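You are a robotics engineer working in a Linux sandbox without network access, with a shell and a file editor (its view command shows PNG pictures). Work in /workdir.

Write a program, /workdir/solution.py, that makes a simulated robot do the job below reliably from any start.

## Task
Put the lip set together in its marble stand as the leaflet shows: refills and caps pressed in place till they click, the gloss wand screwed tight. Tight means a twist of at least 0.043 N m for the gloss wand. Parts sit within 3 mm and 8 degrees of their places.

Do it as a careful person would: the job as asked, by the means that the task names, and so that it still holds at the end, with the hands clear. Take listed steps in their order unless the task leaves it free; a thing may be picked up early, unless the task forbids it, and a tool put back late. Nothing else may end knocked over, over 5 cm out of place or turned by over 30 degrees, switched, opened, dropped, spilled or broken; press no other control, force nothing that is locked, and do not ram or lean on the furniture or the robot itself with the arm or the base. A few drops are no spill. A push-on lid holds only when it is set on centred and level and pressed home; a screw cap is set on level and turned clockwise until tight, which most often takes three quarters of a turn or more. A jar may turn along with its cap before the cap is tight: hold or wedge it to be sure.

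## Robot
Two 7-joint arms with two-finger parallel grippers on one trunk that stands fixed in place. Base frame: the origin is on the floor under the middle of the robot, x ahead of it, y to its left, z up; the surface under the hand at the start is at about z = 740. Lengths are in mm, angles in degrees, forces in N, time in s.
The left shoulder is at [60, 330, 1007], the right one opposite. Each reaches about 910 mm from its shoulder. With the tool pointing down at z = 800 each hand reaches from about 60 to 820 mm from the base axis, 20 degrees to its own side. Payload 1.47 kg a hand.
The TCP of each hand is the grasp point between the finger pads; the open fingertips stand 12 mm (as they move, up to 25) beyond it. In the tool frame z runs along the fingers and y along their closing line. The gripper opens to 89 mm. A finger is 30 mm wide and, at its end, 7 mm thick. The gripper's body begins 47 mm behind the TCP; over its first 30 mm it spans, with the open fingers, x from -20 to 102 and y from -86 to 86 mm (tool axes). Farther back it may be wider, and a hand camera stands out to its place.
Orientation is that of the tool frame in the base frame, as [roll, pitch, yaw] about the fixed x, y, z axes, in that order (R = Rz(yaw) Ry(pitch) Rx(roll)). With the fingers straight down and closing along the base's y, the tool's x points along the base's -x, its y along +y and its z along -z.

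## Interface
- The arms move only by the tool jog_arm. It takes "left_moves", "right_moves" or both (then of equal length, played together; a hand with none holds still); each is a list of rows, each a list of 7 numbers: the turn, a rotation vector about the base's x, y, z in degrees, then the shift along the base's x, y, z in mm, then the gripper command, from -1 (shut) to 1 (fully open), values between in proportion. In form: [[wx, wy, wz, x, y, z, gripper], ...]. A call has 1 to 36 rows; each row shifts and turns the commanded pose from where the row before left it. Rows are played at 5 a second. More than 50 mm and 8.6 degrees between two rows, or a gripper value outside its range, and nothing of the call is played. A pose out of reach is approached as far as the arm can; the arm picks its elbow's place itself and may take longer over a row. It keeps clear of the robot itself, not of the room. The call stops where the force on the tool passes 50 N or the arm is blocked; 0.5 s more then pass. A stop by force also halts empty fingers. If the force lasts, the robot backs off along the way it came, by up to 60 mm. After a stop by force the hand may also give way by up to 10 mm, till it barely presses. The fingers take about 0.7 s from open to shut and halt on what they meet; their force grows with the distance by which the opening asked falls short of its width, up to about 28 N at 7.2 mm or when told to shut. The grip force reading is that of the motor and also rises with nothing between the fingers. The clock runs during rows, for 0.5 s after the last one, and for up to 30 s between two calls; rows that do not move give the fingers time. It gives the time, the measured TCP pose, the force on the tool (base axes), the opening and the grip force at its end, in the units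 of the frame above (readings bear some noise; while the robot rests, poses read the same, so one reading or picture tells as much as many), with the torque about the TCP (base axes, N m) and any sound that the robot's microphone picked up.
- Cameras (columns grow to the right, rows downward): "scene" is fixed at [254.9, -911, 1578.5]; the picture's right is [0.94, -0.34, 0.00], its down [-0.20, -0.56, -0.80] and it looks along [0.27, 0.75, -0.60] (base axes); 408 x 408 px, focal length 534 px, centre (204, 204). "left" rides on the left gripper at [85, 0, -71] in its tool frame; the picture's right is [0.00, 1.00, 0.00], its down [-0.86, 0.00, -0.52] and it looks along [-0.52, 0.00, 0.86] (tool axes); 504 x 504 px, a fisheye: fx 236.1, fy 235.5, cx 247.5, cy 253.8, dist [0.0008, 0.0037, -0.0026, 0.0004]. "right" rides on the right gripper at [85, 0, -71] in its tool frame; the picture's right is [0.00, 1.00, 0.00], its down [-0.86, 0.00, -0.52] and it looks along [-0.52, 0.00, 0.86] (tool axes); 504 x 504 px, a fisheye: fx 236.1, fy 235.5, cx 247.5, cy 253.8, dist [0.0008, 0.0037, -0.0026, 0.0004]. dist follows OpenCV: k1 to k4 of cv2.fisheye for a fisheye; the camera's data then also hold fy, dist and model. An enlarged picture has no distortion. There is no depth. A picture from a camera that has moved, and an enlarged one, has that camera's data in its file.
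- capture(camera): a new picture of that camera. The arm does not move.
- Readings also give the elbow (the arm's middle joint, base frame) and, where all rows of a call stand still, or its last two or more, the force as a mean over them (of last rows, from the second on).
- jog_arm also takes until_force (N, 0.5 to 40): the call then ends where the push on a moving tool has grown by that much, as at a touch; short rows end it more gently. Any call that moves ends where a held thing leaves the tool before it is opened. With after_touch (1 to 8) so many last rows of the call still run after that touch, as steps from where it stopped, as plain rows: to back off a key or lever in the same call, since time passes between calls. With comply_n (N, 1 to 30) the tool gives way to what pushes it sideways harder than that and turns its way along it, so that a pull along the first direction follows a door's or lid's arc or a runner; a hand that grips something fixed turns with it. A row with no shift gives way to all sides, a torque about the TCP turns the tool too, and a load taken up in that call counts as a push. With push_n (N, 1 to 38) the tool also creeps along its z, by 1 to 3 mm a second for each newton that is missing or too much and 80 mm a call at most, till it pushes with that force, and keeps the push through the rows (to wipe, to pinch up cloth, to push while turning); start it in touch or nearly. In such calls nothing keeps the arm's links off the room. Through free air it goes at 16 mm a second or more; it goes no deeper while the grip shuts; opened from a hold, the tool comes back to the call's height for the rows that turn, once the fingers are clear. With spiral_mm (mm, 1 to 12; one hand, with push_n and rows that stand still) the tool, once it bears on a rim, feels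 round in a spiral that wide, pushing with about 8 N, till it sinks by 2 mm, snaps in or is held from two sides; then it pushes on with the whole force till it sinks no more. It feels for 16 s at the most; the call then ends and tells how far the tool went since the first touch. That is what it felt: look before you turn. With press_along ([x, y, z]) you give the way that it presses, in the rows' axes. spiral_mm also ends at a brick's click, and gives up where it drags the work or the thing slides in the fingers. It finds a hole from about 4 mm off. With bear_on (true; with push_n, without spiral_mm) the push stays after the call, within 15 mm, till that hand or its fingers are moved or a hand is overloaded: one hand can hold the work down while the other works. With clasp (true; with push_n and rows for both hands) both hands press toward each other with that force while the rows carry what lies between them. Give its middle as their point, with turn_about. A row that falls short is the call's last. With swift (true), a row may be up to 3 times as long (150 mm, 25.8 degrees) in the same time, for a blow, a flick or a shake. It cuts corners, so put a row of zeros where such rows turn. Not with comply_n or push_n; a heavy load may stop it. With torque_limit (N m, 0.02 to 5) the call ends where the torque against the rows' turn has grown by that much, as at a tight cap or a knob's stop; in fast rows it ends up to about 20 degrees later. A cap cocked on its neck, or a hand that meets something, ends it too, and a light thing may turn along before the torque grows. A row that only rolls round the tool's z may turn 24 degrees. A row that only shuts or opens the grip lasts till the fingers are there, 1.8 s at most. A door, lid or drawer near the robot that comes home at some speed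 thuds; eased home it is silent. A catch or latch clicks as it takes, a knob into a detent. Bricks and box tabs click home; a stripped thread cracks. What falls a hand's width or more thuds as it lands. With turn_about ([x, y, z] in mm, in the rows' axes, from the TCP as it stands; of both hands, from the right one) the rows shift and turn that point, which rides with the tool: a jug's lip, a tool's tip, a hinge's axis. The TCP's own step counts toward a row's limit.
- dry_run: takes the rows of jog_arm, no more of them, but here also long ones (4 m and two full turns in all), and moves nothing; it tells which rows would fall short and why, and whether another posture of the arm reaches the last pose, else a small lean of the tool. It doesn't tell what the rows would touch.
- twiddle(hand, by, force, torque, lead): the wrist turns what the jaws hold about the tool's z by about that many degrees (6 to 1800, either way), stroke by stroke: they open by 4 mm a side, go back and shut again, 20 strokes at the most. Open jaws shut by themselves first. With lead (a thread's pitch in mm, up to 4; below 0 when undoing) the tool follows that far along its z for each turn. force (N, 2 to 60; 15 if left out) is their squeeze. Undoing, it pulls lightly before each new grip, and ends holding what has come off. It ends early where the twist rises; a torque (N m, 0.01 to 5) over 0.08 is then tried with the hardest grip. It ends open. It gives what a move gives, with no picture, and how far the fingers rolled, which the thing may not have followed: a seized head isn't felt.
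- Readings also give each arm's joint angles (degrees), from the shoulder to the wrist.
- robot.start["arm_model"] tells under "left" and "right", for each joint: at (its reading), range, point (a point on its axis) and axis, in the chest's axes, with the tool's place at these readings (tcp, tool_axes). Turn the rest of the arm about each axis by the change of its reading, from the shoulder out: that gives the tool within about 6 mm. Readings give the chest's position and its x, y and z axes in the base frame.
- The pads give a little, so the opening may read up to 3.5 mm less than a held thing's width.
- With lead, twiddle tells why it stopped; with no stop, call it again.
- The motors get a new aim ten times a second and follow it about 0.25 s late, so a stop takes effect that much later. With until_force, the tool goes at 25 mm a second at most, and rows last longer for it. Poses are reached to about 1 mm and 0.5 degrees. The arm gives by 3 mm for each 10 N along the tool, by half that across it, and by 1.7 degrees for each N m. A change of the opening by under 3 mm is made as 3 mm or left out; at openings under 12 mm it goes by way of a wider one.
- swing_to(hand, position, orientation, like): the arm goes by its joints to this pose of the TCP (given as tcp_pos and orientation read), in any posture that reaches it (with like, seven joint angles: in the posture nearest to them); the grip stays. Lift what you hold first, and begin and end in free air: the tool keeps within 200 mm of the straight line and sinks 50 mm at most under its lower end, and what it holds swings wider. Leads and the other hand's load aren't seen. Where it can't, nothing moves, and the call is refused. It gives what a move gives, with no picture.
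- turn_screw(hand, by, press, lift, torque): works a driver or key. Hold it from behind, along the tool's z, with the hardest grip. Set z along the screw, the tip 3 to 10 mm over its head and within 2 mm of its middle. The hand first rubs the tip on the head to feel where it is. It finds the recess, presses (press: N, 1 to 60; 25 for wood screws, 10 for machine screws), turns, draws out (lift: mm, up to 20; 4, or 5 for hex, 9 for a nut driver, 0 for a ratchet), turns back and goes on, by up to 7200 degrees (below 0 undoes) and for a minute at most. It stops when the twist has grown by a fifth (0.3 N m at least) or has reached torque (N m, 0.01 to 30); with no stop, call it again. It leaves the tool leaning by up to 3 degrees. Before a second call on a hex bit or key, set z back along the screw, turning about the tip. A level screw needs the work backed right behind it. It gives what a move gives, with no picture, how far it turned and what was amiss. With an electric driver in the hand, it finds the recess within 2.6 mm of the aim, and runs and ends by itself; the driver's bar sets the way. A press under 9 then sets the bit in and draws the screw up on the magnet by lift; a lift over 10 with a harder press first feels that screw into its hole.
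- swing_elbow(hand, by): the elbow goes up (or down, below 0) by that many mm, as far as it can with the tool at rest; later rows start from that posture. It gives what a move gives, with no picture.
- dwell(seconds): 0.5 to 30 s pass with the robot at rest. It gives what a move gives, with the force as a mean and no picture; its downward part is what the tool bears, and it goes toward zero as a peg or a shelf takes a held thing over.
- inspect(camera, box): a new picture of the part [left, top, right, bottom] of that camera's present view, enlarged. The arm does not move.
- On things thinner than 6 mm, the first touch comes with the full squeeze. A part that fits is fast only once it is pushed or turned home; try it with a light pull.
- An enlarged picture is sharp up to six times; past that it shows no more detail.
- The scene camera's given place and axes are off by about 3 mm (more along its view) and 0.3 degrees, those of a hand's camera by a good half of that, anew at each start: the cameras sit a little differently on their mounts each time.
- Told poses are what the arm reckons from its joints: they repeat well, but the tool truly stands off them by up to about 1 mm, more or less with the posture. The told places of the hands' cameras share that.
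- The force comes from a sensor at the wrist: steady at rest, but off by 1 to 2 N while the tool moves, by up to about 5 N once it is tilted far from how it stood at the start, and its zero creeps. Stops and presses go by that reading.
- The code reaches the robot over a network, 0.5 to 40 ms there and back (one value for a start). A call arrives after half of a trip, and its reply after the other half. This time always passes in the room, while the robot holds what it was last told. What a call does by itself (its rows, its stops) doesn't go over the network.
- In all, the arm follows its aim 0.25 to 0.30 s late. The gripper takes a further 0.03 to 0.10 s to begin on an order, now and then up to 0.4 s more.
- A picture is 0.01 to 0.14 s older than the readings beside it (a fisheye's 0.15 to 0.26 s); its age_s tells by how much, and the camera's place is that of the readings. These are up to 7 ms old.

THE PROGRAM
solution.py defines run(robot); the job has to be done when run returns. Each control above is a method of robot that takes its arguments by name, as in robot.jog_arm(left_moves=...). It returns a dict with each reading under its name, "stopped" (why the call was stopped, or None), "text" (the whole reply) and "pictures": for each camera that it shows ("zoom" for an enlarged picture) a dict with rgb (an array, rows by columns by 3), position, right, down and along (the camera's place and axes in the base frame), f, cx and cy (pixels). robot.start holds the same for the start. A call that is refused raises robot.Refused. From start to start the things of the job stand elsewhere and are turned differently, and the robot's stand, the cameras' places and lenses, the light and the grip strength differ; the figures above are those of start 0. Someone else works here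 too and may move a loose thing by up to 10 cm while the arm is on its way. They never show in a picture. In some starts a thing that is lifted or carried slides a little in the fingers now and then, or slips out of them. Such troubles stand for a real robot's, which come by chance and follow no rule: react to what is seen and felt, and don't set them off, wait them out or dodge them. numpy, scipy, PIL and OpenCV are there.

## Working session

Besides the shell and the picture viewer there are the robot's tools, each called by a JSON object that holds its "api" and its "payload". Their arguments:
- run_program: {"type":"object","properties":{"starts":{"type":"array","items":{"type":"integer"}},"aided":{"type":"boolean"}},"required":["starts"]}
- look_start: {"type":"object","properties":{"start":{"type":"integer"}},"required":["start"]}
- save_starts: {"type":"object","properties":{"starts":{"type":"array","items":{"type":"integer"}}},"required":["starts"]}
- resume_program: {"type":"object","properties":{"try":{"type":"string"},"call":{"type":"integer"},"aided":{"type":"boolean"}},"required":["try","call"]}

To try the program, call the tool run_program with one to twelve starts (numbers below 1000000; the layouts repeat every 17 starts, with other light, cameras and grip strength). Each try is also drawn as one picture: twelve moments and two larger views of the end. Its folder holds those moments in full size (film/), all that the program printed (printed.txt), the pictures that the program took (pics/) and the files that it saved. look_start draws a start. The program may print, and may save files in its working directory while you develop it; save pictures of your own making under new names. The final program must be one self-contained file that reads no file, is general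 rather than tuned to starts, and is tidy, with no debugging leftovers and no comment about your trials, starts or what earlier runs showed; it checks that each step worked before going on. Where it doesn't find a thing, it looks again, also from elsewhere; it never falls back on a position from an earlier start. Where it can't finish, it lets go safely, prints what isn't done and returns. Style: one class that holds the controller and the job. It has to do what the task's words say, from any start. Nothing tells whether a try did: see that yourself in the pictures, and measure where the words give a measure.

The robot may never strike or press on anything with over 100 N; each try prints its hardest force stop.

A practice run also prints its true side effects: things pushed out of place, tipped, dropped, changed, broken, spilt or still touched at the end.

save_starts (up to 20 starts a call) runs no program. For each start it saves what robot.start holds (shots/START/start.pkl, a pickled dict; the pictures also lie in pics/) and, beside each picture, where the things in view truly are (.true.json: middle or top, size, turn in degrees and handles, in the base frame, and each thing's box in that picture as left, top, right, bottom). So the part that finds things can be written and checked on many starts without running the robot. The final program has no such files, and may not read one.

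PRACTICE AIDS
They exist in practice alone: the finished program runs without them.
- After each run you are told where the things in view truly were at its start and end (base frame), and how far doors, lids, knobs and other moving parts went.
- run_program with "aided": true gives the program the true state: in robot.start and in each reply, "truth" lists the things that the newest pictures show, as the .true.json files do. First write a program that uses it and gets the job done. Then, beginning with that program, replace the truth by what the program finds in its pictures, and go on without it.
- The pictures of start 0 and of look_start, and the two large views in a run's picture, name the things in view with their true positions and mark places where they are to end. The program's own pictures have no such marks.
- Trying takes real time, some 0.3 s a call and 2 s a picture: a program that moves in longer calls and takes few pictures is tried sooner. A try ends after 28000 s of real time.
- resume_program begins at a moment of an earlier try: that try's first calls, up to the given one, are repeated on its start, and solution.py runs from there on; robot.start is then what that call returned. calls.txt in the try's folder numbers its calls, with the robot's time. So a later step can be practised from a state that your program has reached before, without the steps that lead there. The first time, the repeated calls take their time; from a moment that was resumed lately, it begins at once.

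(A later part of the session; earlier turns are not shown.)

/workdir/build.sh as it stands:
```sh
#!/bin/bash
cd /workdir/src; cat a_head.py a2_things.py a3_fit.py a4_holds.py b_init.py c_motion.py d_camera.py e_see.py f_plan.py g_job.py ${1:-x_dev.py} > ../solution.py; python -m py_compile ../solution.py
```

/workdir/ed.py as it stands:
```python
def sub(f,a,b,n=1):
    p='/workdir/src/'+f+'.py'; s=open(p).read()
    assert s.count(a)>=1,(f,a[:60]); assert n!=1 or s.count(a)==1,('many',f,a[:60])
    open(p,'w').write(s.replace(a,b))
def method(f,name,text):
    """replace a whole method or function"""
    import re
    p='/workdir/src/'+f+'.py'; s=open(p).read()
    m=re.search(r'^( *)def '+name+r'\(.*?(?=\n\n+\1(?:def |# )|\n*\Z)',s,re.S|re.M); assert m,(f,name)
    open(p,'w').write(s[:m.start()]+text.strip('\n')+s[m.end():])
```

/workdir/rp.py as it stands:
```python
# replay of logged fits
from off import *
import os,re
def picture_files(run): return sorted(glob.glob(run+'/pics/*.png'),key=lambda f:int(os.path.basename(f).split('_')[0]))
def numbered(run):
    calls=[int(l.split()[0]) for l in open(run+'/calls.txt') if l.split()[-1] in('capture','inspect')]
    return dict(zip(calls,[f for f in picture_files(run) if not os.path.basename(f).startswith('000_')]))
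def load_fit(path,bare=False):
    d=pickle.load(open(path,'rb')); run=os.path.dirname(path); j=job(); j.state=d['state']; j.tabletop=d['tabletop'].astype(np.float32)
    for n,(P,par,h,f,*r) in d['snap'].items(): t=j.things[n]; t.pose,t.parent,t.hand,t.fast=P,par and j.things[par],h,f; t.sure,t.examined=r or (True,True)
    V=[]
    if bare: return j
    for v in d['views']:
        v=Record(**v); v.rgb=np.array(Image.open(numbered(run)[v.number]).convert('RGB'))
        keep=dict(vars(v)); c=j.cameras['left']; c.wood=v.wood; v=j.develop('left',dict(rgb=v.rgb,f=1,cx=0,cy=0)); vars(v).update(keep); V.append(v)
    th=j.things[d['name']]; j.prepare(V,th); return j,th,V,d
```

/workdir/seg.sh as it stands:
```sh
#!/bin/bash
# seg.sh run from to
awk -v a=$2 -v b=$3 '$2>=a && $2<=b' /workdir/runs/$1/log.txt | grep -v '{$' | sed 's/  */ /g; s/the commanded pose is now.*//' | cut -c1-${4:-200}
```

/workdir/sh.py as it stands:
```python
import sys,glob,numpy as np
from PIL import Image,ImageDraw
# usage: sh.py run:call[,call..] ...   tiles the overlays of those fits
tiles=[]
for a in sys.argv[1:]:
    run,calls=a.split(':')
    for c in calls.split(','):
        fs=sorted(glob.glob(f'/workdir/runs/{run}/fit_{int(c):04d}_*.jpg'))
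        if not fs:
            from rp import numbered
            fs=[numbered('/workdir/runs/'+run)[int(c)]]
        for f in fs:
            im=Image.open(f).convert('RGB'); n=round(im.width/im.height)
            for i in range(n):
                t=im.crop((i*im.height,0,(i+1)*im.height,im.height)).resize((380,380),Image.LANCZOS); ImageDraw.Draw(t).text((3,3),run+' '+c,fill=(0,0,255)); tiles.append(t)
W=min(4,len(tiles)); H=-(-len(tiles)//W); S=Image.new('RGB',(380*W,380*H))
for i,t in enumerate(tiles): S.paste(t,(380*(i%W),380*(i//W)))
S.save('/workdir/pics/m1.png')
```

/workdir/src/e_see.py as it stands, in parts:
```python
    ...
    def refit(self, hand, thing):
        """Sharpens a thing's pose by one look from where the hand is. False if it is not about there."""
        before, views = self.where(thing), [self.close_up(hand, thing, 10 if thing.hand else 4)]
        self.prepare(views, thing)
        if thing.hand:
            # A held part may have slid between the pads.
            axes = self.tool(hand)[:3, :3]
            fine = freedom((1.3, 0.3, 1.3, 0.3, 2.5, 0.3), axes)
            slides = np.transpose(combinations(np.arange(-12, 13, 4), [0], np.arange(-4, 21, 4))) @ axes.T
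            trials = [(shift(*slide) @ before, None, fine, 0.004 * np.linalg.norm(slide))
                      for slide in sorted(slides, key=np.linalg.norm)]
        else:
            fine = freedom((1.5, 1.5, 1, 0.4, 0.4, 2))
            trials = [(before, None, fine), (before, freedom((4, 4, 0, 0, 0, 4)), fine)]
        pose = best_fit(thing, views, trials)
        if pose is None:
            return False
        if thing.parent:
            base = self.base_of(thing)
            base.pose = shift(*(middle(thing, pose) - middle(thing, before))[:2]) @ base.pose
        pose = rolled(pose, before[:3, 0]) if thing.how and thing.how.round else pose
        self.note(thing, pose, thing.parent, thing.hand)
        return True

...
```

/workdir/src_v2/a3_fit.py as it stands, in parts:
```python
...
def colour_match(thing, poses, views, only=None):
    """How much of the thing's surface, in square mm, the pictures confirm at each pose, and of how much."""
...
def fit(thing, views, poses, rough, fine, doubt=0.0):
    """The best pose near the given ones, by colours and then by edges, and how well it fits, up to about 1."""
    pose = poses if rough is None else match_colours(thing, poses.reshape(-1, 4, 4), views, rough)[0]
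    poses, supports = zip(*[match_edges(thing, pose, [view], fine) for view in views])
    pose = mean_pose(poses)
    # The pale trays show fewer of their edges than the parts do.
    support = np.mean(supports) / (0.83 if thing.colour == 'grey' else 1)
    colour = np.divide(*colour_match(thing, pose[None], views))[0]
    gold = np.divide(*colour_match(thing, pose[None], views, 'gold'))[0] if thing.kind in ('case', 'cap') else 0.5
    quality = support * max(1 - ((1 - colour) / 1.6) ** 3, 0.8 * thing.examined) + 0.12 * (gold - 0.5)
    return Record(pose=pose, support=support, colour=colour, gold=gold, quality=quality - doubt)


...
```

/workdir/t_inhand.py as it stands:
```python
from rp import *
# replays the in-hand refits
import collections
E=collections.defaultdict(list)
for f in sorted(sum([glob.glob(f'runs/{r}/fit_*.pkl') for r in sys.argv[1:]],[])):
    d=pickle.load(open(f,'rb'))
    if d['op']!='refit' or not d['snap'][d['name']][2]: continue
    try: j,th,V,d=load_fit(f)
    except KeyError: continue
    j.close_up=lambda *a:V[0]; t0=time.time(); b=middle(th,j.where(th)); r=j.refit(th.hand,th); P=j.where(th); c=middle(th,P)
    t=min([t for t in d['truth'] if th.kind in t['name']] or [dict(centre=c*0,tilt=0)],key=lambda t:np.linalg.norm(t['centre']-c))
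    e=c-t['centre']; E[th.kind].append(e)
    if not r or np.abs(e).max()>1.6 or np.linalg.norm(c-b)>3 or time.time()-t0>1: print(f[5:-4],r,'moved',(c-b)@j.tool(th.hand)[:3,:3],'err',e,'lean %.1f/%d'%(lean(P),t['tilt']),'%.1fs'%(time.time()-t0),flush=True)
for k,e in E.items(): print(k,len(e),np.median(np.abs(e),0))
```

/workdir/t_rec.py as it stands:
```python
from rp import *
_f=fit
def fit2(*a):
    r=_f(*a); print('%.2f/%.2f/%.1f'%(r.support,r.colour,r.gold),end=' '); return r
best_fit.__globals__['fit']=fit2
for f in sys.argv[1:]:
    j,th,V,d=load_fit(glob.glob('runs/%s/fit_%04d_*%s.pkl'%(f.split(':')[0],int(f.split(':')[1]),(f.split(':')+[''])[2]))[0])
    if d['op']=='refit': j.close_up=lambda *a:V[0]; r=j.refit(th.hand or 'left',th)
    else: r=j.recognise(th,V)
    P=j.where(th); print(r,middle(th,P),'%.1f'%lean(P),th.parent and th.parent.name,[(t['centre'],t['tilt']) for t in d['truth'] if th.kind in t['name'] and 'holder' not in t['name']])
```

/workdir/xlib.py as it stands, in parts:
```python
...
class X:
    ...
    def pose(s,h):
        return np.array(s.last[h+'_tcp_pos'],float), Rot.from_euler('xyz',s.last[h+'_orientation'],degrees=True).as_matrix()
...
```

```bash
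cd /workdir && ./seg.sh 026_start47 379 379 250; python t_rec.py 026_start47:379 | cut -c1-420; ./seg.sh 026_start35 181 190 200 | head -5; python sh.py 026_start47:379 026_start35:181 026_start61:591
```

```text
 529 379 refit black cap left True [0.86/1.00/0.0 0.91/0.99/0.0] moved [-0.6 -0.1 0.2] -> [502.5 4.1 861.5] lean 1.1 in left err [-0.5 0.1 -0.5] tilt 1
0.85/1.00/0.0 0.85/1.00/0.0 0.85/1.00/0.0 0.85/1.00/0.0 0.84/0.98/0.0 0.83/0.99/0.0 0.85/1.00/0.0 0.16/0.87/0.0 0.43/0.99/0.0 0.19/0.99/0.0 0.34/1.00/0.0 0.45/1.00/0.0 0.09/0.75/0.0 0.55/1.00/0.0 0.89/0.98/0.0 0.81/1.00/0.0 0.54/0.98/0.0 0.41/1.00/0.0 0.84/1.00/0.0 0.40/1.00/0.0 0.03/0.84/0.0 0.46/1.00/0.0 0.43/1.00/0.0 0.04/0.74/0.0 0.17/0.98/0.0 0.85/1.00/0.0 0.27/1.00/0.0 0.56/0.99/0.0 0.39/0.99/0.0 0.81/1.00/0.0 
 266 181 refit tube left True [0.47/0.38/0.5 0.46/0.39/0.5 0.77/0.67/0.5 0.50/0.33/0.5 0.82/0.64/0.5] moved [ 0.4 -0.4 -10.8] -> [402.4 -19. 827. ] lean 1.0 in left err [ 0.4 1. -1. ] tilt 1
 268 183 refit stand left True [0.96/1.00/0.5] moved [-0.4 -0.2 0.1] -> [436.1 -57.9 752.9] lean 0.1 in None err [ 0.1 0.1 -0.1] tilt 0
 275 189 > jog_arm {'comply_n': 2} [402.1, -19.1, 835.6] F [0.4, 0.3, 0.0] T [0.06, 0.05, 0.0] w 17.9 g 27.7 the force on the tool changed by as much as was asked; the c 
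 277 190 > jog_arm {'push_n': 8, 'comply_n': 2} [402.2, -19.4, 819.2] F [-1.7, 2.2, 8.4] T [0.24, 0.2, -0.02] w 17.9 g 28.0 
 277 190 } insert tube True off goal (tool axes) [-0.1 -0.3 0.3] base [ 0.3 -0.1 -0.3]
```

View /workdir/pics/m1.png

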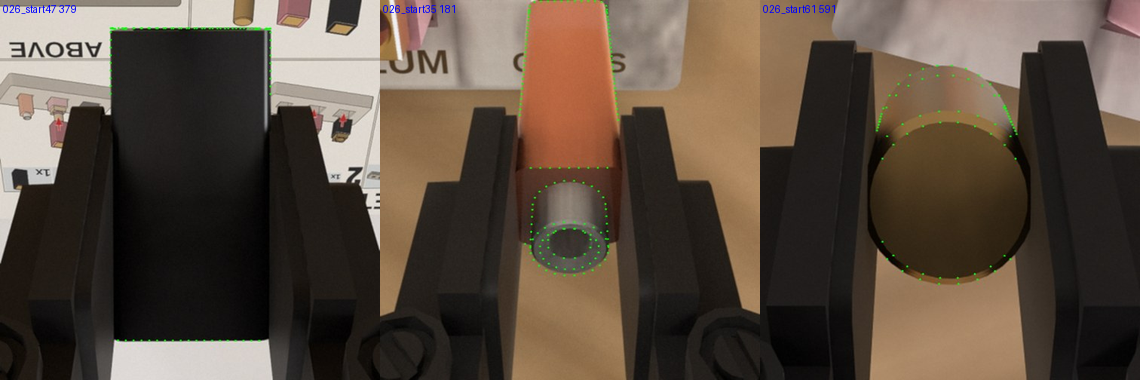

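```bash
cd /workdir && cat > e6.py <<'E'
from ed import *
sub('a3_fit',"""    gold = np.divide(*colour_match(thing, pose[None], views, 'gold'))[0] if thing.kind in ('case', 'cap') else 0.5
""","""    # The gold on a case or a cap tells its ends apart; where little of it is in sight, it counts little.
    gold = 0.5
    if thing.kind in ('case', 'cap'):
        confirmed, shown = colour_match(thing, pose[None], views, 'gold')
        gold = (confirmed[0] + 10) / (shown[0] + 20)
""")
sub('e_see',"0.004 * np.linalg.norm(slide))","0.008 * np.linalg.norm(slide) - 0.04)")
E
python e6.py && ./build.sh && python t_inhand.py '026*' '025*' | grep -v "start18/fit_04[4-7]"
```

```text
025_start19/fit_0090_black_case True moved [-0.51  0.06 -0.11] err [1.14 1.12 1.98] lean 0.3/0 0.1s
025_start19/fit_0137_pink_case True moved [ 0.1  -0.    0.04] err [1.09 0.57 1.78] lean 0.3/0 0.1s
025_start19/fit_0238_red_refill True moved [-0.05  0.11 -0.15] err [0.32 0.52 2.48] lean 0.4/0 0.0s
025_start19/fit_0291_plum_refill True moved [-0.15  0.18 -0.08] err [0.92 1.46 1.88] lean 0.6/1 0.0s
025_start19/fit_0340_black_cap True moved [-0.03 -0.02 -0.06] err [0.87 1.46 1.88] lean 90.0/90 0.0s
025_start19/fit_0386_black_cap True moved [ 0.82  0.02 -0.69] err [0.27 0.   1.83] lean 0.3/0 0.0s
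025_start19/fit_0485_pink_cap True moved [-0.56 -0.03  0.4 ] err [1.18 1.27 2.01] lean 0.4/0 0.0s
025_start28/fit_0219_tube True moved [0.45 0.08 1.3 ] err [-0.12 -0.3   0.72] lean 0.6/1 1.1s
025_start30/fit_0615_pink_cap True moved [ 2.64 -0.13  2.91] err [-0.36  0.89 -0.29] lean 1.8/1 0.0s
025_start32/fit_0440_pink_cap True moved [ 2.1  -0.15  3.12] err [0.8  0.13 0.45] lean 2.2/2 0.0s
025_start33/fit_0091_black_case True moved [ 0.26 -0.06  5.49] err [-0.5   0.26  0.29] lean 1.7/2 0.1s
026_start18/fit_0218_tube True moved [ 0.21 -0.08  4.08] err [ 0.36 -0.62  0.88] lean 0.3/0 0.0s
026_start18/fit_0409_black_cap True moved [ 4.91 -0.13 15.07] err [ 0.11 -0.61  0.34] lean 0.7/1 0.7s
026_start18/fit_0419_black_cap True moved [ 5.   -0.16 14.98] err [-0.   -0.51  0.95] lean 0.4/0 0.7s
026_start18/fit_0429_black_cap True moved [ 4.91 -0.07 14.99] err [ 0.23 -0.36  0.32] lean 0.8/1 0.7s
026_start18/fit_0439_black_cap True moved [ 4.95 -0.15 15.03] err [ 0.44 -0.92  1.15] lean 0.9/1 0.7s
026_start35/fit_0181_tube True moved [-0.42 -0.17 11.75] err [ 0.83  1.37 -1.81] lean 1.3/1 0.6s
026_start37/fit_0125_black_case True moved [ 0.39 -0.05 -0.18] err [0.88 0.35 1.77] lean 0.3/0 0.1s
026_start37/fit_0458_pink_cap True moved [ 0.14 -0.11 -0.16] err [0.12 0.56 1.94] lean 0.3/0 0.0s
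026_start39/fit_0421_black_cap True moved [-1.44 -0.03  3.39] err [-0.32  0.28  0.59] lean 4.5/4 0.0s
case 36 [0.44 0.38 0.34]
tube 18 [0.43 0.57 0.67]
refill 36 [0.43 0.34 0.64]
cap 64 [0.4  0.37 0.37]
wand 18 [0.22 0.33 0.3 ]
```

```bash
cd /workdir && cat build.sh && wc -l src/*.py && cat src/a_head.py src/a2_things.py
```

```text
#!/bin/bash
cd /workdir/src; cat a_head.py a2_things.py a3_fit.py a4_holds.py b_init.py c_motion.py d_camera.py e_see.py f_plan.py g_job.py ${1:-x_dev.py} > ../solution.py; python -m py_compile ../solution.py
  120 src/a2_things.py
  199 src/a3_fit.py
   57 src/a4_holds.py
  223 src/a_head.py
   49 src/b_init.py
  217 src/c_motion.py
   70 src/d_camera.py
  205 src/e_see.py
   85 src/f_plan.py
  245 src/g_job.py
   48 src/x_collect.py
   77 src/x_dev.py
    8 src/x_fing.py
   14 src/x_screw.py
    4 src/z_run.py
 1621 total
"""Puts the lip set together in its marble stand, in the leaflet's order.

Lengths are in mm, angles in degrees and forces in N. A pose is a 4 x 4 matrix in the base
frame; most helpers also take stacks of poses. A thing's own frame lies in the middle of its
foot, with z along its length.
"""
from types import SimpleNamespace as Record

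import cv2
import numpy as np
from scipy.spatial.transform import Rotation

TABLE = 740.0
HANDS = {'left': 1, 'right': -1}
FULL_OPENING = 89.0
WRIST_BACK = 247.0
OVERHEAD = TABLE + 88.0
THREAD_PITCH = 3.0
UP = np.array([0.0, 0.0, 1.0])
GOOD_FIT, FAIR_FIT = 0.8, 0.62
OVERVIEW = [(470, 220), (700, 220), (470, -220), (700, -220)]
MAP_CORNER, MAP_CELL = np.array([160, -760]), 4
MAP = MAP_CORNER + MAP_CELL * np.dstack(np.meshgrid(np.arange(270), np.arange(380)))


THINGS = [('leaflet', 'leaflet', 'grey'), ('stand', 'stand', 'grey'), ('holder', 'holder', 'grey'),
          ('red refill', 'refill', 'red'), ('plum refill', 'refill', 'plum'), ('wand', 'wand', 'gold'),
          ('tube', 'tube', 'orange'), ('black cap', 'cap', 'black'), ('black case', 'case', 'black'),
          ('pink cap', 'cap', 'pink'), ('pink case', 'case', 'pink')]

# The leaflet's steps in their order: the part, the thing that takes it, and the place of its foot there.
SEATS = {'black case': ('stand', (-52, 0, 8)), 'pink case': ('stand', (0, 0, 8)), 'tube': ('stand', (52, 0, 8)),
         'red refill': ('black case', (0, 0, 8)), 'plum refill': ('pink case', (0, 0, 8)),
         'black cap': ('black case', (0, 0, 34)), 'pink cap': ('pink case', (0, 0, 34)),
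         'wand': ('tube', (0, 0, 13))}

# Where parts wait in the holder.
STOCK = {'red refill': (-8, 0, 4), 'plum refill': (-52, 0, 4), 'wand': (48, 0, 19)}

# A part is gripped across its `width`, within its `band`, and above what is `sunk` in its seat. Counted
# from its final place, it meets the seat at `entry`, rests at `loose` and may be let go at `drop`.
HANDLING = {
    'case': Record(width=25, band=(0, 34), sunk=18, entry=18, loose=0, drop=8, round=False, fastening=None),
    'tube': Record(width=18, band=(0, 56), sunk=18, entry=18, loose=0, drop=8, round=False, fastening=None),
    'refill': Record(width=14, band=(0, 55), sunk=36, entry=36, loose=1, drop=20, round=True, fastening='press'),
    'cap': Record(width=25, band=(0, 48), sunk=2, entry=10, loose=2, drop=0, round=False, fastening='press'),
    'wand': Record(width=19, band=(43, 80), sunk=45, entry=52, loose=5, drop=0, round=True, fastening='screw')}


def body(*rings, x=0.0, soft=()):
    """A stack of rings: height, half size, corner radius and the colour of the surface that follows.

    The rings numbered in `soft` show no edge in a picture.
    """
    sizes = np.array([(z, *np.broadcast_to(half, 2), radius) for z, half, radius, _ in rings], float)
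    return Record(x=x, rings=sizes, colours=[ring[3] for ring in rings],
                  sharp=[number not in soft for number in range(len(rings))])


def bore(floor, top, half, radius, chamfer, x=0.0):
    """A hole with a chamfered mouth."""
    mouth = radius + chamfer if radius else 0
    return body((floor, half, radius, 'hole'), (top - chamfer, half, radius, 'hole'),
                (top, half + chamfer, mouth, 'hole'), x=x, soft=[0])


def shape_of(kind, c):
    """The solid bodies and the holes of a kind of thing whose main colour is c."""
    return {
        'fingers': ([body((low, half, radius, c), (low + thickness, half, radius, c), x=x)
                     for x, half, radius, thickness, lows in (
                         (-7.6, (18.75, 14.75), 2.9, 2.2, (-46.9, 44.7)),
                         (-9.1, (19.85, 15.6), 0.6, 5, (-51.9, 46.9))) for low in lows], []),
        'leaflet': ([body((0, (210, 1), 0, c), (325, (210, 1), 0, c))], []),
        'stand': ([body((0, (85, 36), 4, c), (26, (85, 36), 4, c))],
                  [bore(8, 26, half, 0, 1.5, x) for x, half in ((-52, 12.8), (0, 12.8), (52, 9.3))]),
        'holder': ([body((0, (75, 28), 4.7, c), (16, (75, 28), 4.7, c)),
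                    body((16, 12, 4, c), (62, 12, 4, c), x=48)],
                   [bore(4, 16, 7.5, 7.5, 1, x) for x in (-52, -8)]),
        'case': ([body((0, 12.5, 2, c), (34, 12.5, 2, c), (34, 9.75, 0, 'gold'), (43.1, 9.75, 0, 'gold'),
                       (44, 8.9, 0, 'gold'))], [bore(8, 44, 7.3, 7.3, 1)]),
        'cap': ([body((0, 12.5, 2, c), (48, 12.5, 2, c), (48, 9.1, 0, 'gold'))],
                [body((0, 10.75, 0, 'hole'), (1, 10, 0, 'hole'), (45, 10, 0, 'hole'), soft=[2])]),
        'tube': ([body((0, 9, 2, c), (56, 9, 2, c), (56, 6.2, 6.2, 'grey'), (65, 6.2, 6.2, 'grey'))],
                 [bore(20, 65, 3.5, 3.5, 1.2)]),
        'refill': ([body((0, 7, 7, c), (39, 7, 7, 'gold'), (55, 7, 7, c), (55, 6, 6, c), (60, 6, 6, c),
                         (65.1, 4.5, 4.5, c), (67.5, 1, 1, c), soft=[4, 6])], []),
        'wand': ([body((0, 1.5, 1.5, 'orange'), (1.5, 2.5, 2.5, 'orange'), (10, 2.5, 2.5, 'orange'),
                       (10, 1.7, 1.7, 'grey'), (43, 1.7, 1.7, c), (43, 9.5, 9.5, c), (53, 9.5, 9.5, c),
                       (80, 9.5, 9.5, c), (81, 8.5, 8.5, c), soft=[1, 2, 3, 4])], []),
    }[kind]


# Poses

def shift(x=0.0, y=0.0, z=0.0):
    """Poses that only shift."""
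    x, y, z = np.broadcast_arrays(x, y, z)
    poses = np.zeros(x.shape + (4, 4)) + np.eye(4)
    poses[..., :3, 3] = np.stack([x, y, z], -1)
    return poses


def turn(x=0.0, y=0.0, z=0.0):
    """Poses that only turn, by a rotation vector."""
    vector = np.stack(np.broadcast_arrays(x, y, z), -1)
    poses = shift(np.zeros(vector.shape[:-1]))
    matrices = Rotation.from_rotvec(vector.reshape(-1, 3), degrees=True).as_matrix()
    poses[..., :3, :3] = matrices.reshape(vector.shape[:-1] + (3, 3))
    return poses


def pose_from(position, rotation):
    pose = shift(*position)
    pose[:3, :3] = rotation
    return pose


def apply(poses, points):
    """Points of a frame, as seen from outside it."""
    return points @ np.swapaxes(poses[..., :3, :3], -1, -2) + poses[..., None, :3, 3]


def difference(start, end):
    """The turn and the shift, in base axes, that lead from one pose to another."""
    rotation = end[..., :3, :3] @ np.swapaxes(start[..., :3, :3], -1, -2)
    return Rotation.from_matrix(rotation).as_rotvec(degrees=True), end[..., :3, 3] - start[..., :3, 3]


def apart(start, end):
    """By how many degrees and mm two poses differ."""
    return [np.linalg.norm(part, axis=-1) for part in difference(start, end)]


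def lean(poses):
    """The angle between a pose's z axis and the vertical."""
    return np.degrees(np.arccos(np.clip(poses[..., 2, 2], -1, 1)))


def upright(pose):
    return abs(pose[2, 2]) > 0.9


def mean_pose(poses):
    return pose_from(np.mean(poses, 0)[:3, 3], Rotation.from_matrix(np.array(poses)[:, :3, :3]).mean().as_matrix())


def rolled(pose, toward):
    """The pose turned about its own z axis till its x axis comes nearest to a direction."""
    x, y = toward @ pose[:3, :2]
    return pose @ turn(z=np.degrees(np.arctan2(y, x)))


def combinations(*values):
    """Every combination of the values, as one flat array for each."""
    return [grid.ravel() for grid in np.meshgrid(*values, indexing='ij')]


def pointing(heading, tilt):
    """The tool pointing down with its camera opposite the heading; a tilt swings the fingers that way."""
    return turn(z=heading) @ turn(y=180 - np.asarray(tilt, float))


inv = np.linalg.inv


# Boxes, as (poses, half sizes), stand in for solid things when room is checked.

def boxes_from(limits):
    limits = np.array(limits, float).reshape(-1, 3, 2)
    return shift(*limits.mean(2).T), np.abs(limits[..., 1] - limits[..., 0]) / 2


def joined(*groups):
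    return tuple(np.concatenate(parts) for parts in zip(*groups))


def gap(first, second):
    """A lower bound of the distance between two sets of boxes; the first may be a stack of sets."""
    (a, a_half), (b, b_half) = first, second
    relative = inv(a)[..., None, :3, :] @ b
    rotation, offset = relative[..., :3], relative[..., 3]
    spread = np.abs(rotation)
    along_a = np.abs(offset) - a_half[:, None] - np.einsum('...bij,bj->...bi', spread, b_half)
    along_b = (np.abs(np.einsum('...ij,...i->...j', rotation, offset)) - b_half
               - np.einsum('...abij,ai->...abj', spread, a_half))
    return np.maximum(along_a, along_b).max(-1).min((-1, -2))


def ray_lengths(origin, directions, boxes):
    """How far each ray runs till it meets each box."""
    lengths = []
    for inverse, half in zip(inv(boxes[0]), boxes[1]):
        start, way = apply(inverse, origin[None]).T, inverse[:3, :3] @ directions.T + 1e-9
        near = ((-np.sign(way) * half[:, None] - start) / way).max(0)
        far = ((np.sign(way) * half[:, None] - start) / way).min(0)
        lengths.append(np.where((near < far) & (near > 0), near, np.inf))
    return np.array(lengths)


def fingertip(opening):
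    """How far the fingers reach beyond the tool point; they swing on 55 mm links."""
    return np.sqrt(55 ** 2 - (opening / 2 - 9) ** 2) - 30


def finger_boxes(opening):
    y, tip = opening / 2, fingertip(opening)
    finger = [(-16, 16, y, y + 7, tip - 42, tip), (-8, 8, y + 7, y + 13, tip - 42, tip - 10),
              (-15, 15, y + 2, y + 21, tip - 56, tip - 36), (-15, 15, 12, y + 34, -50, tip - 52)]
    return boxes_from(finger + [(a, b, -c, -d, e, f) for a, b, c, d, e, f in finger])


def housing_boxes():
    poses, halves = boxes_from([(-20, 22, -54, 54, -80, -47), (-8, 8, -86, 86, -90, -44),
                                (-36, 36, -54, 54, -160, -80), (-56, -32, -25, 25, -120, -84),
                                (-45, 45, -45, 45, -290, -160), (30, 80, -6, 6, -128, -90)])
    camera = shift(92, 0, -83) @ turn(y=-31)
    return joined((poses, halves), (camera[None], np.array([[13.0, 14, 13]])))


def hand_boxes(opening):
    poses, halves = housing_boxes()
    return joined(finger_boxes(opening), (poses, halves + 5))

# Things

def outline(solid, ring, spacing):
    """Evenly spaced points round a ring, their outward normals and the length that each stands for."""
    z, half, radius = ring[0], ring[1:3], max(ring[3], 0.01)
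    angles = np.radians(np.add.outer([0, 90, 180, 270], np.linspace(0, 90, 13))).ravel()
    normals = np.c_[np.cos(angles), np.sin(angles)]
    points = np.repeat([[1, 1], [-1, 1], [-1, -1], [1, -1]], 13, 0) * (half - radius) + radius * normals
    loop = np.c_[points + (solid.x, 0), np.full(len(points), z), normals, np.zeros(len(points))]
    loop = np.r_[loop, loop[:1]]
    run = np.r_[0, np.cumsum(np.linalg.norm(np.diff(loop[:, :2], axis=0), axis=1))]
    count = 4 * max(2, round(run[-1] / spacing / 4))
    places = (np.arange(count) + 0.5) * run[-1] / count
    samples = np.stack([np.interp(places, run, column) for column in loop.T], 1)
    return samples[:, :3], unit(samples[:, 3:]), run[-1] / count


def within(solids, points, margin=0.0):
    """Which points lie inside one of the bodies, once these are grown by a margin."""
    inside = np.zeros(points.shape[:-1], bool)
    for solid in solids:
        z, heights = points[..., 2], solid.rings[:, 0]
        half_x, half_y, radius = (np.interp(z, heights, column) for column in solid.rings.T[1:])
        x, y = np.abs(points[..., 0] - solid.x) - half_x + radius, np.abs(points[..., 1]) - half_y + radius
        distance = np.hypot(np.maximum(x, 0), np.maximum(y, 0)) + np.minimum(np.maximum(x, y), 0) - radius
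        inside |= (distance < margin) & (z > heights[0] - margin) & (z < heights[-1] + margin)
    return inside


def surface(solids, holes, spacing):
    """Patches that cover a thing: their middles, their normals scaled by area, and their colours."""
    patches = []
    for solid in solids:
        ends = solid.rings[[0, -1]]
        middles = np.maximum(ends - np.outer(ends[:, 1:3].min(1), [0, 1, 1, 1]), 0)
        rings = np.r_[middles[:1], solid.rings, middles[1:]]
        for low, high, colour in zip(rings, rings[1:], solid.colours[:1] + solid.colours):
            rise, growth = (high - low)[:2]
            count = int(np.ceil(np.hypot(rise, growth) / spacing))
            for share in (np.arange(count) + 0.5) / max(count, 1):
                points, normals, length = outline(solid, low + share * (high - low), spacing)
                areas = (normals * rise - (0, 0, growth)) * length / count
                patches.append((points, areas, np.where(within(holes, points, 0.1), 'hole', colour)))
    points, areas, colours = joined(*patches)
    bare = ~within(solids, points + 0.5 * unit(areas))
    return points[bare], areas[bare], colours[bare]


def new_thing(name, kind, colour):
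    solids, holes = shape_of(kind, colour)
    limits = []
    for solid in solids:
        for (low, x, y, _), (high, *_) in zip(solid.rings, solid.rings[1:]):
            if high > low:
                limits.append((solid.x - x, solid.x + x, -y, y, low, high))
    height = max(limit[5] for limit in limits)
    size = max(height, 2 * limits[0][1])
    return Record(name=name, kind=kind, colour=colour, solids=solids, holes=holes, boxes=boxes_from(limits),
                  height=height, size=size, surface=surface(solids, holes, size / 14),
                  how=HANDLING.get(kind), pose=None, parent=None, hand=None,
                  sure=True, examined=False, clicked=False, fast=False, tried=[])


def middle(thing, poses):
    return poses[..., :3, 3] + poses[..., :3, 2] * thing.height / 2


def corners(boxes, margin):
    signs = np.transpose(combinations(*[(-1, 1)] * 3))
    return apply(boxes[0], signs * (boxes[1] + margin)[:, None]).reshape(-1, 3)


def lowest(boxes, poses):
    """The height of the boxes' lowest point at each pose."""
    placed = poses[..., None, :, :] @ boxes[0]
    return (placed[..., 2, 3] - (np.abs(placed[..., 2, :3]) * boxes[1]).sum(-1)).min(-1)


def highest(boxes, poses):
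    return -lowest(boxes, turn(x=180) @ poses)


# Pictures


def view_of(picture, pose):
    return Record(rgb=picture['rgb'], pose=pose, fisheye=picture.get('model') == 'fisheye',
                  focal=np.array([picture['f'], picture.get('fy', picture['f'])]),
                  centre=np.array([picture['cx'], picture['cy']]) - 0.5)


def project(view, points):
    """The columns and rows at which a picture shows points of the base frame."""
    local = (points - view.pose[:3, 3]) @ view.pose[:3, :3]
    if view.fisheye:
        radius = np.hypot(local[..., 0], local[..., 1]) + 1e-9
        scale = np.arctan2(radius, local[..., 2]) / radius
    else:
        scale = 1 / np.maximum(local[..., 2], 1)
    return view.centre + view.focal * local[..., :2] * scale[..., None]


def sight_lines(view, pixels):
    """The directions in which a picture's pixels look."""
    plane = (pixels - view.centre) / view.focal
    if view.fisheye:
        angle = np.linalg.norm(plane, axis=-1, keepdims=True)
        return np.c_[unit(plane) * np.sin(angle), np.cos(angle)] @ view.pose[:3, :3].T
    return unit(np.c_[plane, np.ones(len(plane))]) @ view.pose[:3, :3].T


def sample(image, pixels):
    """An image's values at these places; zero outside it."""
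    return cv2.remap(image, pixels.astype(np.float32), None, cv2.INTER_LINEAR)


def unit(vectors):
    return vectors / (np.linalg.norm(vectors, axis=-1, keepdims=True) + 1e-9)
```

```bash
cd /workdir && cat src/a3_fit.py src/a4_holds.py src/b_init.py
```

```text
# Each colour, relative to the wood: the ends of its streak in (log red / green, log blue / green),
# the streak's width, and the range of its log brightness.

SHADES = {'wood': ((-0.02, 0.04), (0.03, -0.03), 0.04, (-0.45, 0.6)),
          'grey': ((-0.17, 0.3), (-0.1, 0.17), 0.04, (-0.45, 0.9)),
          'black': ((-0.19, 0.31), (0.01, -0.01), 0.05, (-3, -0.6)),
          'pink': ((0.06, 0.36), (0.21, 0.27), 0.055, (-0.7, 0.8)),
          'orange': ((0.22, -0.01), (0.35, -0.07), 0.06, (-0.55, 0.5)),
          'red': ((0.55, 0.3), (1.1, 0.33), 0.11, (-1.8, 0.3)),
          'plum': ((0.17, 0.53), (0.5, 0.77), 0.07, (-1.8, 0.4)),
          'gold': ((-0.02, -0.15), (0.22, -0.5), 0.065, (-0.8, 0.8))}


def colour_evidence(rgb, wood):
    """For each colour an image that runs from -1 (another colour) to 1 (this one)."""
    smooth = cv2.GaussianBlur(rgb.astype(np.float32), (0, 0), 0.6)
    red, green, blue = np.moveaxis(np.log((smooth + 8) / (wood + 8)), -1, 0)
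    brightness, distances = (red + green + blue) / 3, {}
    # A channel that is clipped may truly be any higher.
    slack = np.moveaxis(np.float32(smooth > 250), -1, 0)
    for colour, (start, end, width, (darkest, brightest)) in SHADES.items():
        off = np.inf
        for shade in np.linspace(start, end, 5, dtype=np.float32):
            misses = [(shade[0] - red + green, slack[0]), (shade[1] - blue + green, slack[2])]
            off = np.minimum(off, sum((miss - np.clip(miss, -slack[1], own)) ** 2 for miss, own in misses))
        excess = brightness - np.clip(brightness, darkest, brightest)
        distances[colour] = np.sqrt(off / width ** 2 + (excess / 0.1) ** 2)
    evidence = {}
    for colour, distance in distances.items():
        rival = np.min([distances[pale] for pale in ('wood', 'grey', 'pink') if pale != colour], 0)
        evidence[colour] = np.clip(np.minimum(rival, 2.8) - distance, -1, 1).astype(np.float32)
    # Gold may glint white, black may mirror grey, and a hole need not be dark.
    evidence['black'] = np.maximum(evidence['black'], np.minimum(evidence['grey'], 0))
    evidence['gold'] = np.maximum(evidence['gold'], np.clip(5 * (brightness - 0.5), -1, 0).astype(np.float32))
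    evidence['hole'] = np.clip(-5 * (brightness + 0.25), -0.3, 1).astype(np.float32)
    return evidence


def votes_for(colour, views, height):
    """A map of how well the pictures agree on a colour at some height over the table, from 0 to 2."""
    points = np.dstack([MAP, np.full(MAP.shape[:2], TABLE + height)])
    votes, voters = 0, 1.0
    for view in views:
        pixels = project(view, points)
        shown = np.linalg.norm(points - view.pose[:3, 3], axis=2) < sample(view.unclaimed, pixels)
        votes, voters = votes + shown * (sample(view.evidence[colour], pixels) + 1), voters + shown
    return votes / voters


def nudged(poses, steps, pivot):
    """Poses shifted and turned by steps (x, y, z and a rotation vector) about a point of their own."""
    centre = shift(*np.moveaxis(apply(poses, pivot[None])[..., 0, :], -1, 0))
    steps = np.moveaxis(steps, -1, 0)
    return shift(*steps[:3]) @ centre @ turn(*steps[3:]) @ inv(centre) @ poses


def colour_match(thing, poses, views, only=None):
    """How much of the thing's surface, in square mm, the pictures confirm at each pose, and of how much."""
    points, areas, colours = (column[thing.surface[2] == only] if only else column for column in thing.surface)
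    points, areas = apply(poses, points), areas @ np.swapaxes(poses[:, :3, :3], 1, 2)
    score, total = 0, 1e-6
    for view in views:
        sight = view.pose[:3, 3] - points
        distance = np.sqrt(np.einsum('npi,npi->np', sight, sight))
        pixels = project(view, points)
        usual = view.pose[2, 3] - TABLE
        weight = np.maximum(np.einsum('npi,npi->np', areas, sight), 0) * usual ** 2 / distance ** 3
        weight *= distance < sample(view.unclaimed, pixels)
        for colour in set(colours):
            chosen = colours == colour
            score = score + (weight[:, chosen] * sample(view.evidence[colour], pixels[:, chosen])).sum(1)
        total = total + weight.sum(1)
    return score, total


def freedom(spread, axes=np.eye(3)):
    """The six steps that a pose is in doubt by: `spread` along and round the given axes."""
    return np.kron(np.eye(2), axes.T) * np.array(spread, float)[:, None]


def match_colours(thing, poses, views, basis):
    """Improves several guesses side by side by shrinking random steps; gives the best and its score."""
    random, pivot = np.random.default_rng(0), np.array([0, 0, thing.height / 2])
    for stage in range(9):
        steps = random.normal(size=(len(poses), max(24, 160 // len(poses)), 6)) @ basis * 0.72 ** stage
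        steps[:, 0] = 0
        tries = nudged(poses[:, None], steps, pivot)
        scores = colour_match(thing, tries.reshape(-1, 4, 4), views)[0].reshape(len(poses), -1)
        order = np.argsort(-scores.max(1))[:max(4, int(0.6 * len(poses)))]
        poses = tries[order, scores.argmax(1)[order]]
    return poses[0], scores.max()


def edge_lines(thing, eye):
    """Points on a thing's rims and on its contours as seen from the eye, and the directions of these lines."""
    lines, spacing = [], min(thing.size / 40, 2.5)
    for solid in thing.solids + thing.holes:
        for ring in solid.rings[solid.sharp]:
            points, normals, _ = outline(solid, ring, spacing)
            lines.append((points, np.cross((0, 0, 1), normals)))
    for solid in thing.solids:
        for low, high in zip(solid.rings, solid.rings[1:]):
            heights = np.arange(low[0] + spacing / 2, high[0], spacing) if low[1] == high[1] else []
            for side in (-1, 1):
                point = np.array([solid.x, 0.0])
                for _ in range(4):
                    normal = side * unit((eye[:2] - point)[::-1] * (1, -1))
                    point = (solid.x, 0) + np.sign(normal) * (low[1:3] - low[3]) + low[3] * normal
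                points = np.c_[np.tile(point, (len(heights), 1)), heights]
                lines.append((points, 0 * points + (0, 0, 1)))
    return joined(*lines)


def visible_edges(thing, pose, view):
    eye = apply(inv(pose), view.pose[None, :3, 3])[0]
    points, directions = edge_lines(thing, eye)
    beams = points + unit(eye - points) * np.arange(0.7, 70, 1.5)[:, None, None]
    hidden = (within(thing.solids, beams, -0.1) & ~within(thing.holes, beams, 0.1)).any(0)
    depth = sample(view.depth, project(view, apply(pose, points))[None])[0]
    shown = ~hidden & (np.linalg.norm(points - eye, axis=1) < depth)
    return points[shown], directions[shown]


def edge_profiles(thing, pose, views, reach, moves):
    """Across each expected edge: the contrast within `reach` mm, and how each move shifts the edge."""
    offsets, profiles = np.linspace(-reach, reach, 41), []
    for view in views:
        points, directions = visible_edges(thing, pose, view)
        if len(points) == 0:
            continue
        placed = apply(pose, points)
        pixels = project(view, placed)
        across = unit(project(view, apply(pose, points + 0.1 * directions)) - pixels)[:, ::-1] * (1, -1)
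        zoom = view.focal[0] / np.linalg.norm(placed - view.pose[:3, 3], axis=1)
        places = pixels[:, None] + (across * zoom[:, None])[:, None] * offsets[:, None]
        slope = sum(sample(image, places) * across[:, axis, None, None] for axis, image in enumerate(view.slopes))
        effects = ((project(view, apply(moves, points)) - pixels) * across).sum(2) / zoom
        profiles.append((np.linalg.norm(slope, axis=2), effects.T))
    return (offsets, *joined(*profiles)) if profiles else (offsets, [], [])


def match_edges(thing, pose, views, basis):
    """Draws a pose onto the pictures' edges; gives it and the share of the expected edges found there."""
    random, pivot, gone = np.random.default_rng(0), np.array([0, 0, thing.height / 2]), np.zeros(6)
    spread = np.linalg.norm(basis, axis=1)
    widest = 2.5 * max(*spread[:3], np.radians(max(spread[3:])) * thing.size / 3)
    for reach in (widest, widest / 2, 1.0, 0.6, 0.5):
        offsets, contrast, effects = edge_profiles(thing, pose, views, reach, nudged(pose, 0.01 * basis, pivot))
        if len(contrast) < 30:
            return pose, 0.0
        effects, strength, rows = effects / 0.01, contrast / (contrast + 0.02), np.arange(len(contrast))
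        peaks = (contrast > np.roll(contrast, 1, 1)) & (contrast >= np.roll(contrast, -1, 1)) & (contrast > 0.008)
        peaks[:, [0, -1]] = False
        step = np.zeros(6)
        if reach > 1:
            width = np.eye(6) * reach / widest
            for _ in range(10):
                tries = step + random.normal(size=(300, 6)) @ width
                columns = np.interp(tries @ effects.T, offsets, np.arange(len(offsets)))
                scores = sample(strength, np.stack(np.broadcast_arrays(columns, rows), -1)).mean(1)
                best = tries[np.argsort(0.002 * ((tries + gone) ** 2).sum(1) - scores)[:25]]
                step, width = best.mean(0), np.linalg.cholesky(1.3 * np.cov(best.T) + 1e-6 * np.eye(6)).T
        else:
            column = (peaks * strength * np.exp(-(offsets / reach) ** 2)).argmax(1)
            weight, found = (peaks * strength)[rows, column], offsets[column]
            for _ in range(6):
                trust = weight / (1 + ((effects @ step - found) / 0.15) ** 2) / 0.4 ** 2
                step = np.linalg.solve(effects.T * trust @ effects + np.eye(6), effects.T @ (trust * found) - gone)
        pose, gone = nudged(pose, step @ basis, pivot), gone + step
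    return pose, np.mean((weight > 0) & (np.abs(effects @ step - found) < 0.3))


def fit(thing, views, poses, rough, fine, doubt=0.0):
    """The best pose near the given ones, by colours and then by edges, and how well it fits, up to about 1."""
    pose = poses if rough is None else match_colours(thing, poses.reshape(-1, 4, 4), views, rough)[0]
    poses, supports = zip(*[match_edges(thing, pose, [view], fine) for view in views])
    pose = mean_pose(poses)
    # The pale trays show fewer of their edges than the parts do.
    support = np.mean(supports) / (0.83 if thing.colour == 'grey' else 1)
    colour = np.divide(*colour_match(thing, pose[None], views))[0]
    # The gold on a case or a cap tells its ends apart; where little of it is in sight, it counts little.
    gold = 0.5
    if thing.kind in ('case', 'cap'):
        confirmed, shown = colour_match(thing, pose[None], views, 'gold')
        gold = (confirmed[0] + 10) / (shown[0] + 20)
    quality = support * max(1 - ((1 - colour) / 1.6) ** 3, 0.8 * thing.examined) + 0.12 * (gold - 0.5)
    return Record(pose=pose, support=support, colour=colour, gold=gold, quality=quality - doubt)


def best_fit(thing, views, trials, enough=GOOD_FIT):
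    """The pose from the first trial that fits well enough, else from the best; None if none fits."""
    fits = []
    for trial in trials:
        fits.append(fit(thing, views, *trial))
        if fits[-1].quality > enough:
            break
    best = max(fits, key=lambda found: found.quality)
    return best.pose if best.quality > FAIR_FIT else None


# Holds

def berth_at(pose, parent=None, sunk=0):
    """A single place for a part, on the table or counted from the thing that carries it."""
    return Record(parent=parent, poses=pose[None], sunk=sunk, drop=0)


def repeats(part, tools, within_mm):
    """How often a hand has already been at about each tool pose for the sake of a part."""
    return sum((angle < 10) & (distance < within_mm) for angle, distance in (apart(tools, old) for old in part.tried))


def finger_gap(thing, pose, tools):
    """How far the fingers, shut on a part or just open, stay above its lowest point."""
    fingers = joined(finger_boxes(thing.how.width), finger_boxes(thing.how.width + 14))
    return lowest(fingers, tools) - lowest(thing.boxes, pose)


def holds_for(part, start, goal, berth):
    """For each side and slant the best tool pose on a part that is to go from one pose to another.

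    Gives these holds in the part's frame, their costs and how far above the goal each has to let go.
    """
    how, tip, found = part.how, fingertip(part.how.width), []
    across, along = combinations(np.arange(-24, 25, 2), np.arange(-10, part.height + 10, 1.5))
    lines = np.array([-1, 0, 1]) * how.width * (0.2 if how.round else 0.35)
    band = np.transpose(combinations(lines, [0], np.arange(*how.band) + 0.5))
    sides = np.arange(0, 360, 15 if how.round and upright(start) else 90)
    for slant in range(-180, 180, 15):
        holds = shift(across, 0, along) @ pointing(0, slant) @ shift(z=-tip)
        x, _, z = np.moveaxis(apply(inv(holds), band), -1, 0)
        touched = (np.abs(x) < 13) & (z < tip - 1.5) & (z > tip - 35)
        contact = touched.sum(1) / len(lines)
        depth = tip - apply(inv(holds), np.outer([0, part.height], UP))[..., 2].min(1)
        quality = 2 * np.maximum(18 - contact, 0) + 0.1 * depth + 0.3 * np.abs((x * touched).sum(1)) / (touched.sum(1) + 1)
        firm = (contact >= 7) & (depth < 55)
        for side in sides if firm.any() else []:
            turned = turn(z=side) @ holds[firm]
            if min(lean(start @ turned[0]), lean(goal @ turned[0])) < 100:
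                continue
            short = np.maximum(berth.sunk + 2.5 - finger_gap(part, goal, goal @ turned), 0)
            usable = (finger_gap(part, start, start @ turned) > 2.5) & (short <= berth.drop)
            cost = np.where(usable, quality[firm] + (short > 0) * (25 + short), np.inf)
            if usable.any():
                found.append((turned[cost.argmin()], cost.min(), short[cost.argmin()]))
    return [np.array(column) for column in zip(*found)]


def squared(part, pose):
    """A part's pose in the tool frame, once the shut fingers have centred it and lined it up."""
    side = pose[1, :2]
    if not part.how.round:
        side = side * (np.abs(side) == np.abs(side).max())
    steps = np.degrees(np.cross(unit(pose[:3, :2] @ side), (0, 1, 0)))
    return nudged(pose, np.r_[0, -middle(part, pose)[1], 0, steps], UP * part.height / 2)

class LipSetJob:
    """Finds the parts with the hand cameras and assembles them."""

    def __init__(self, robot):
        self.robot = robot
        self.state = robot.start
        self.working = None
        self.tabletop = None
        self.arms = {hand: self.load_arm(hand) for hand in HANDS}
        self.aim = {hand: self.tool(hand) for hand in HANDS}
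        self.grip = {hand: 1.0 for hand in HANDS}
        self.cameras = {hand: self.load_camera(hand) for hand in HANDS}
        self.things = {name: new_thing(name, kind, colour) for name, kind, colour in THINGS}

    def where(self, thing):
        """A thing's pose; its own record counts from the hand or the thing that carries it."""
        if thing.hand:
            return self.tool(thing.hand) @ thing.pose
        return thing.pose if thing.parent is None else self.where(thing.parent) @ thing.pose

    def load(self, hand):
        return next((thing for thing in self.things.values() if thing.hand == hand), None)

    def note(self, thing, pose, parent=None, hand=None):
        thing.parent, thing.hand, thing.pose = parent, hand, np.eye(4)
        if parent or hand:
            pose = inv(self.where(thing)) @ pose
        thing.pose = pose

    def taker(self, part):
        return self.things[SEATS[part.name][0]]

    def seat(self, part):
        """The berth that a part is to end in, with the poses, alike but for a turn, that it may have there."""
        poses = shift(*SEATS[part.name][1]) @ turn(z=np.arange(0, 360, 15 if part.how.round else 90))
        return Record(parent=self.taker(part), poses=poses, sunk=part.how.sunk, drop=part.how.drop)

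    def poses_at(self, berth):
        return berth.poses if berth.parent is None else self.where(berth.parent) @ berth.poses

    def base_of(self, thing):
        return self.base_of(thing.parent) if thing.parent else thing

    def family(self, thing):
        """The thing and all that it carries."""
        return [thing] + [member for other in self.things.values() if other.parent is thing
                          for member in self.family(other)]
```

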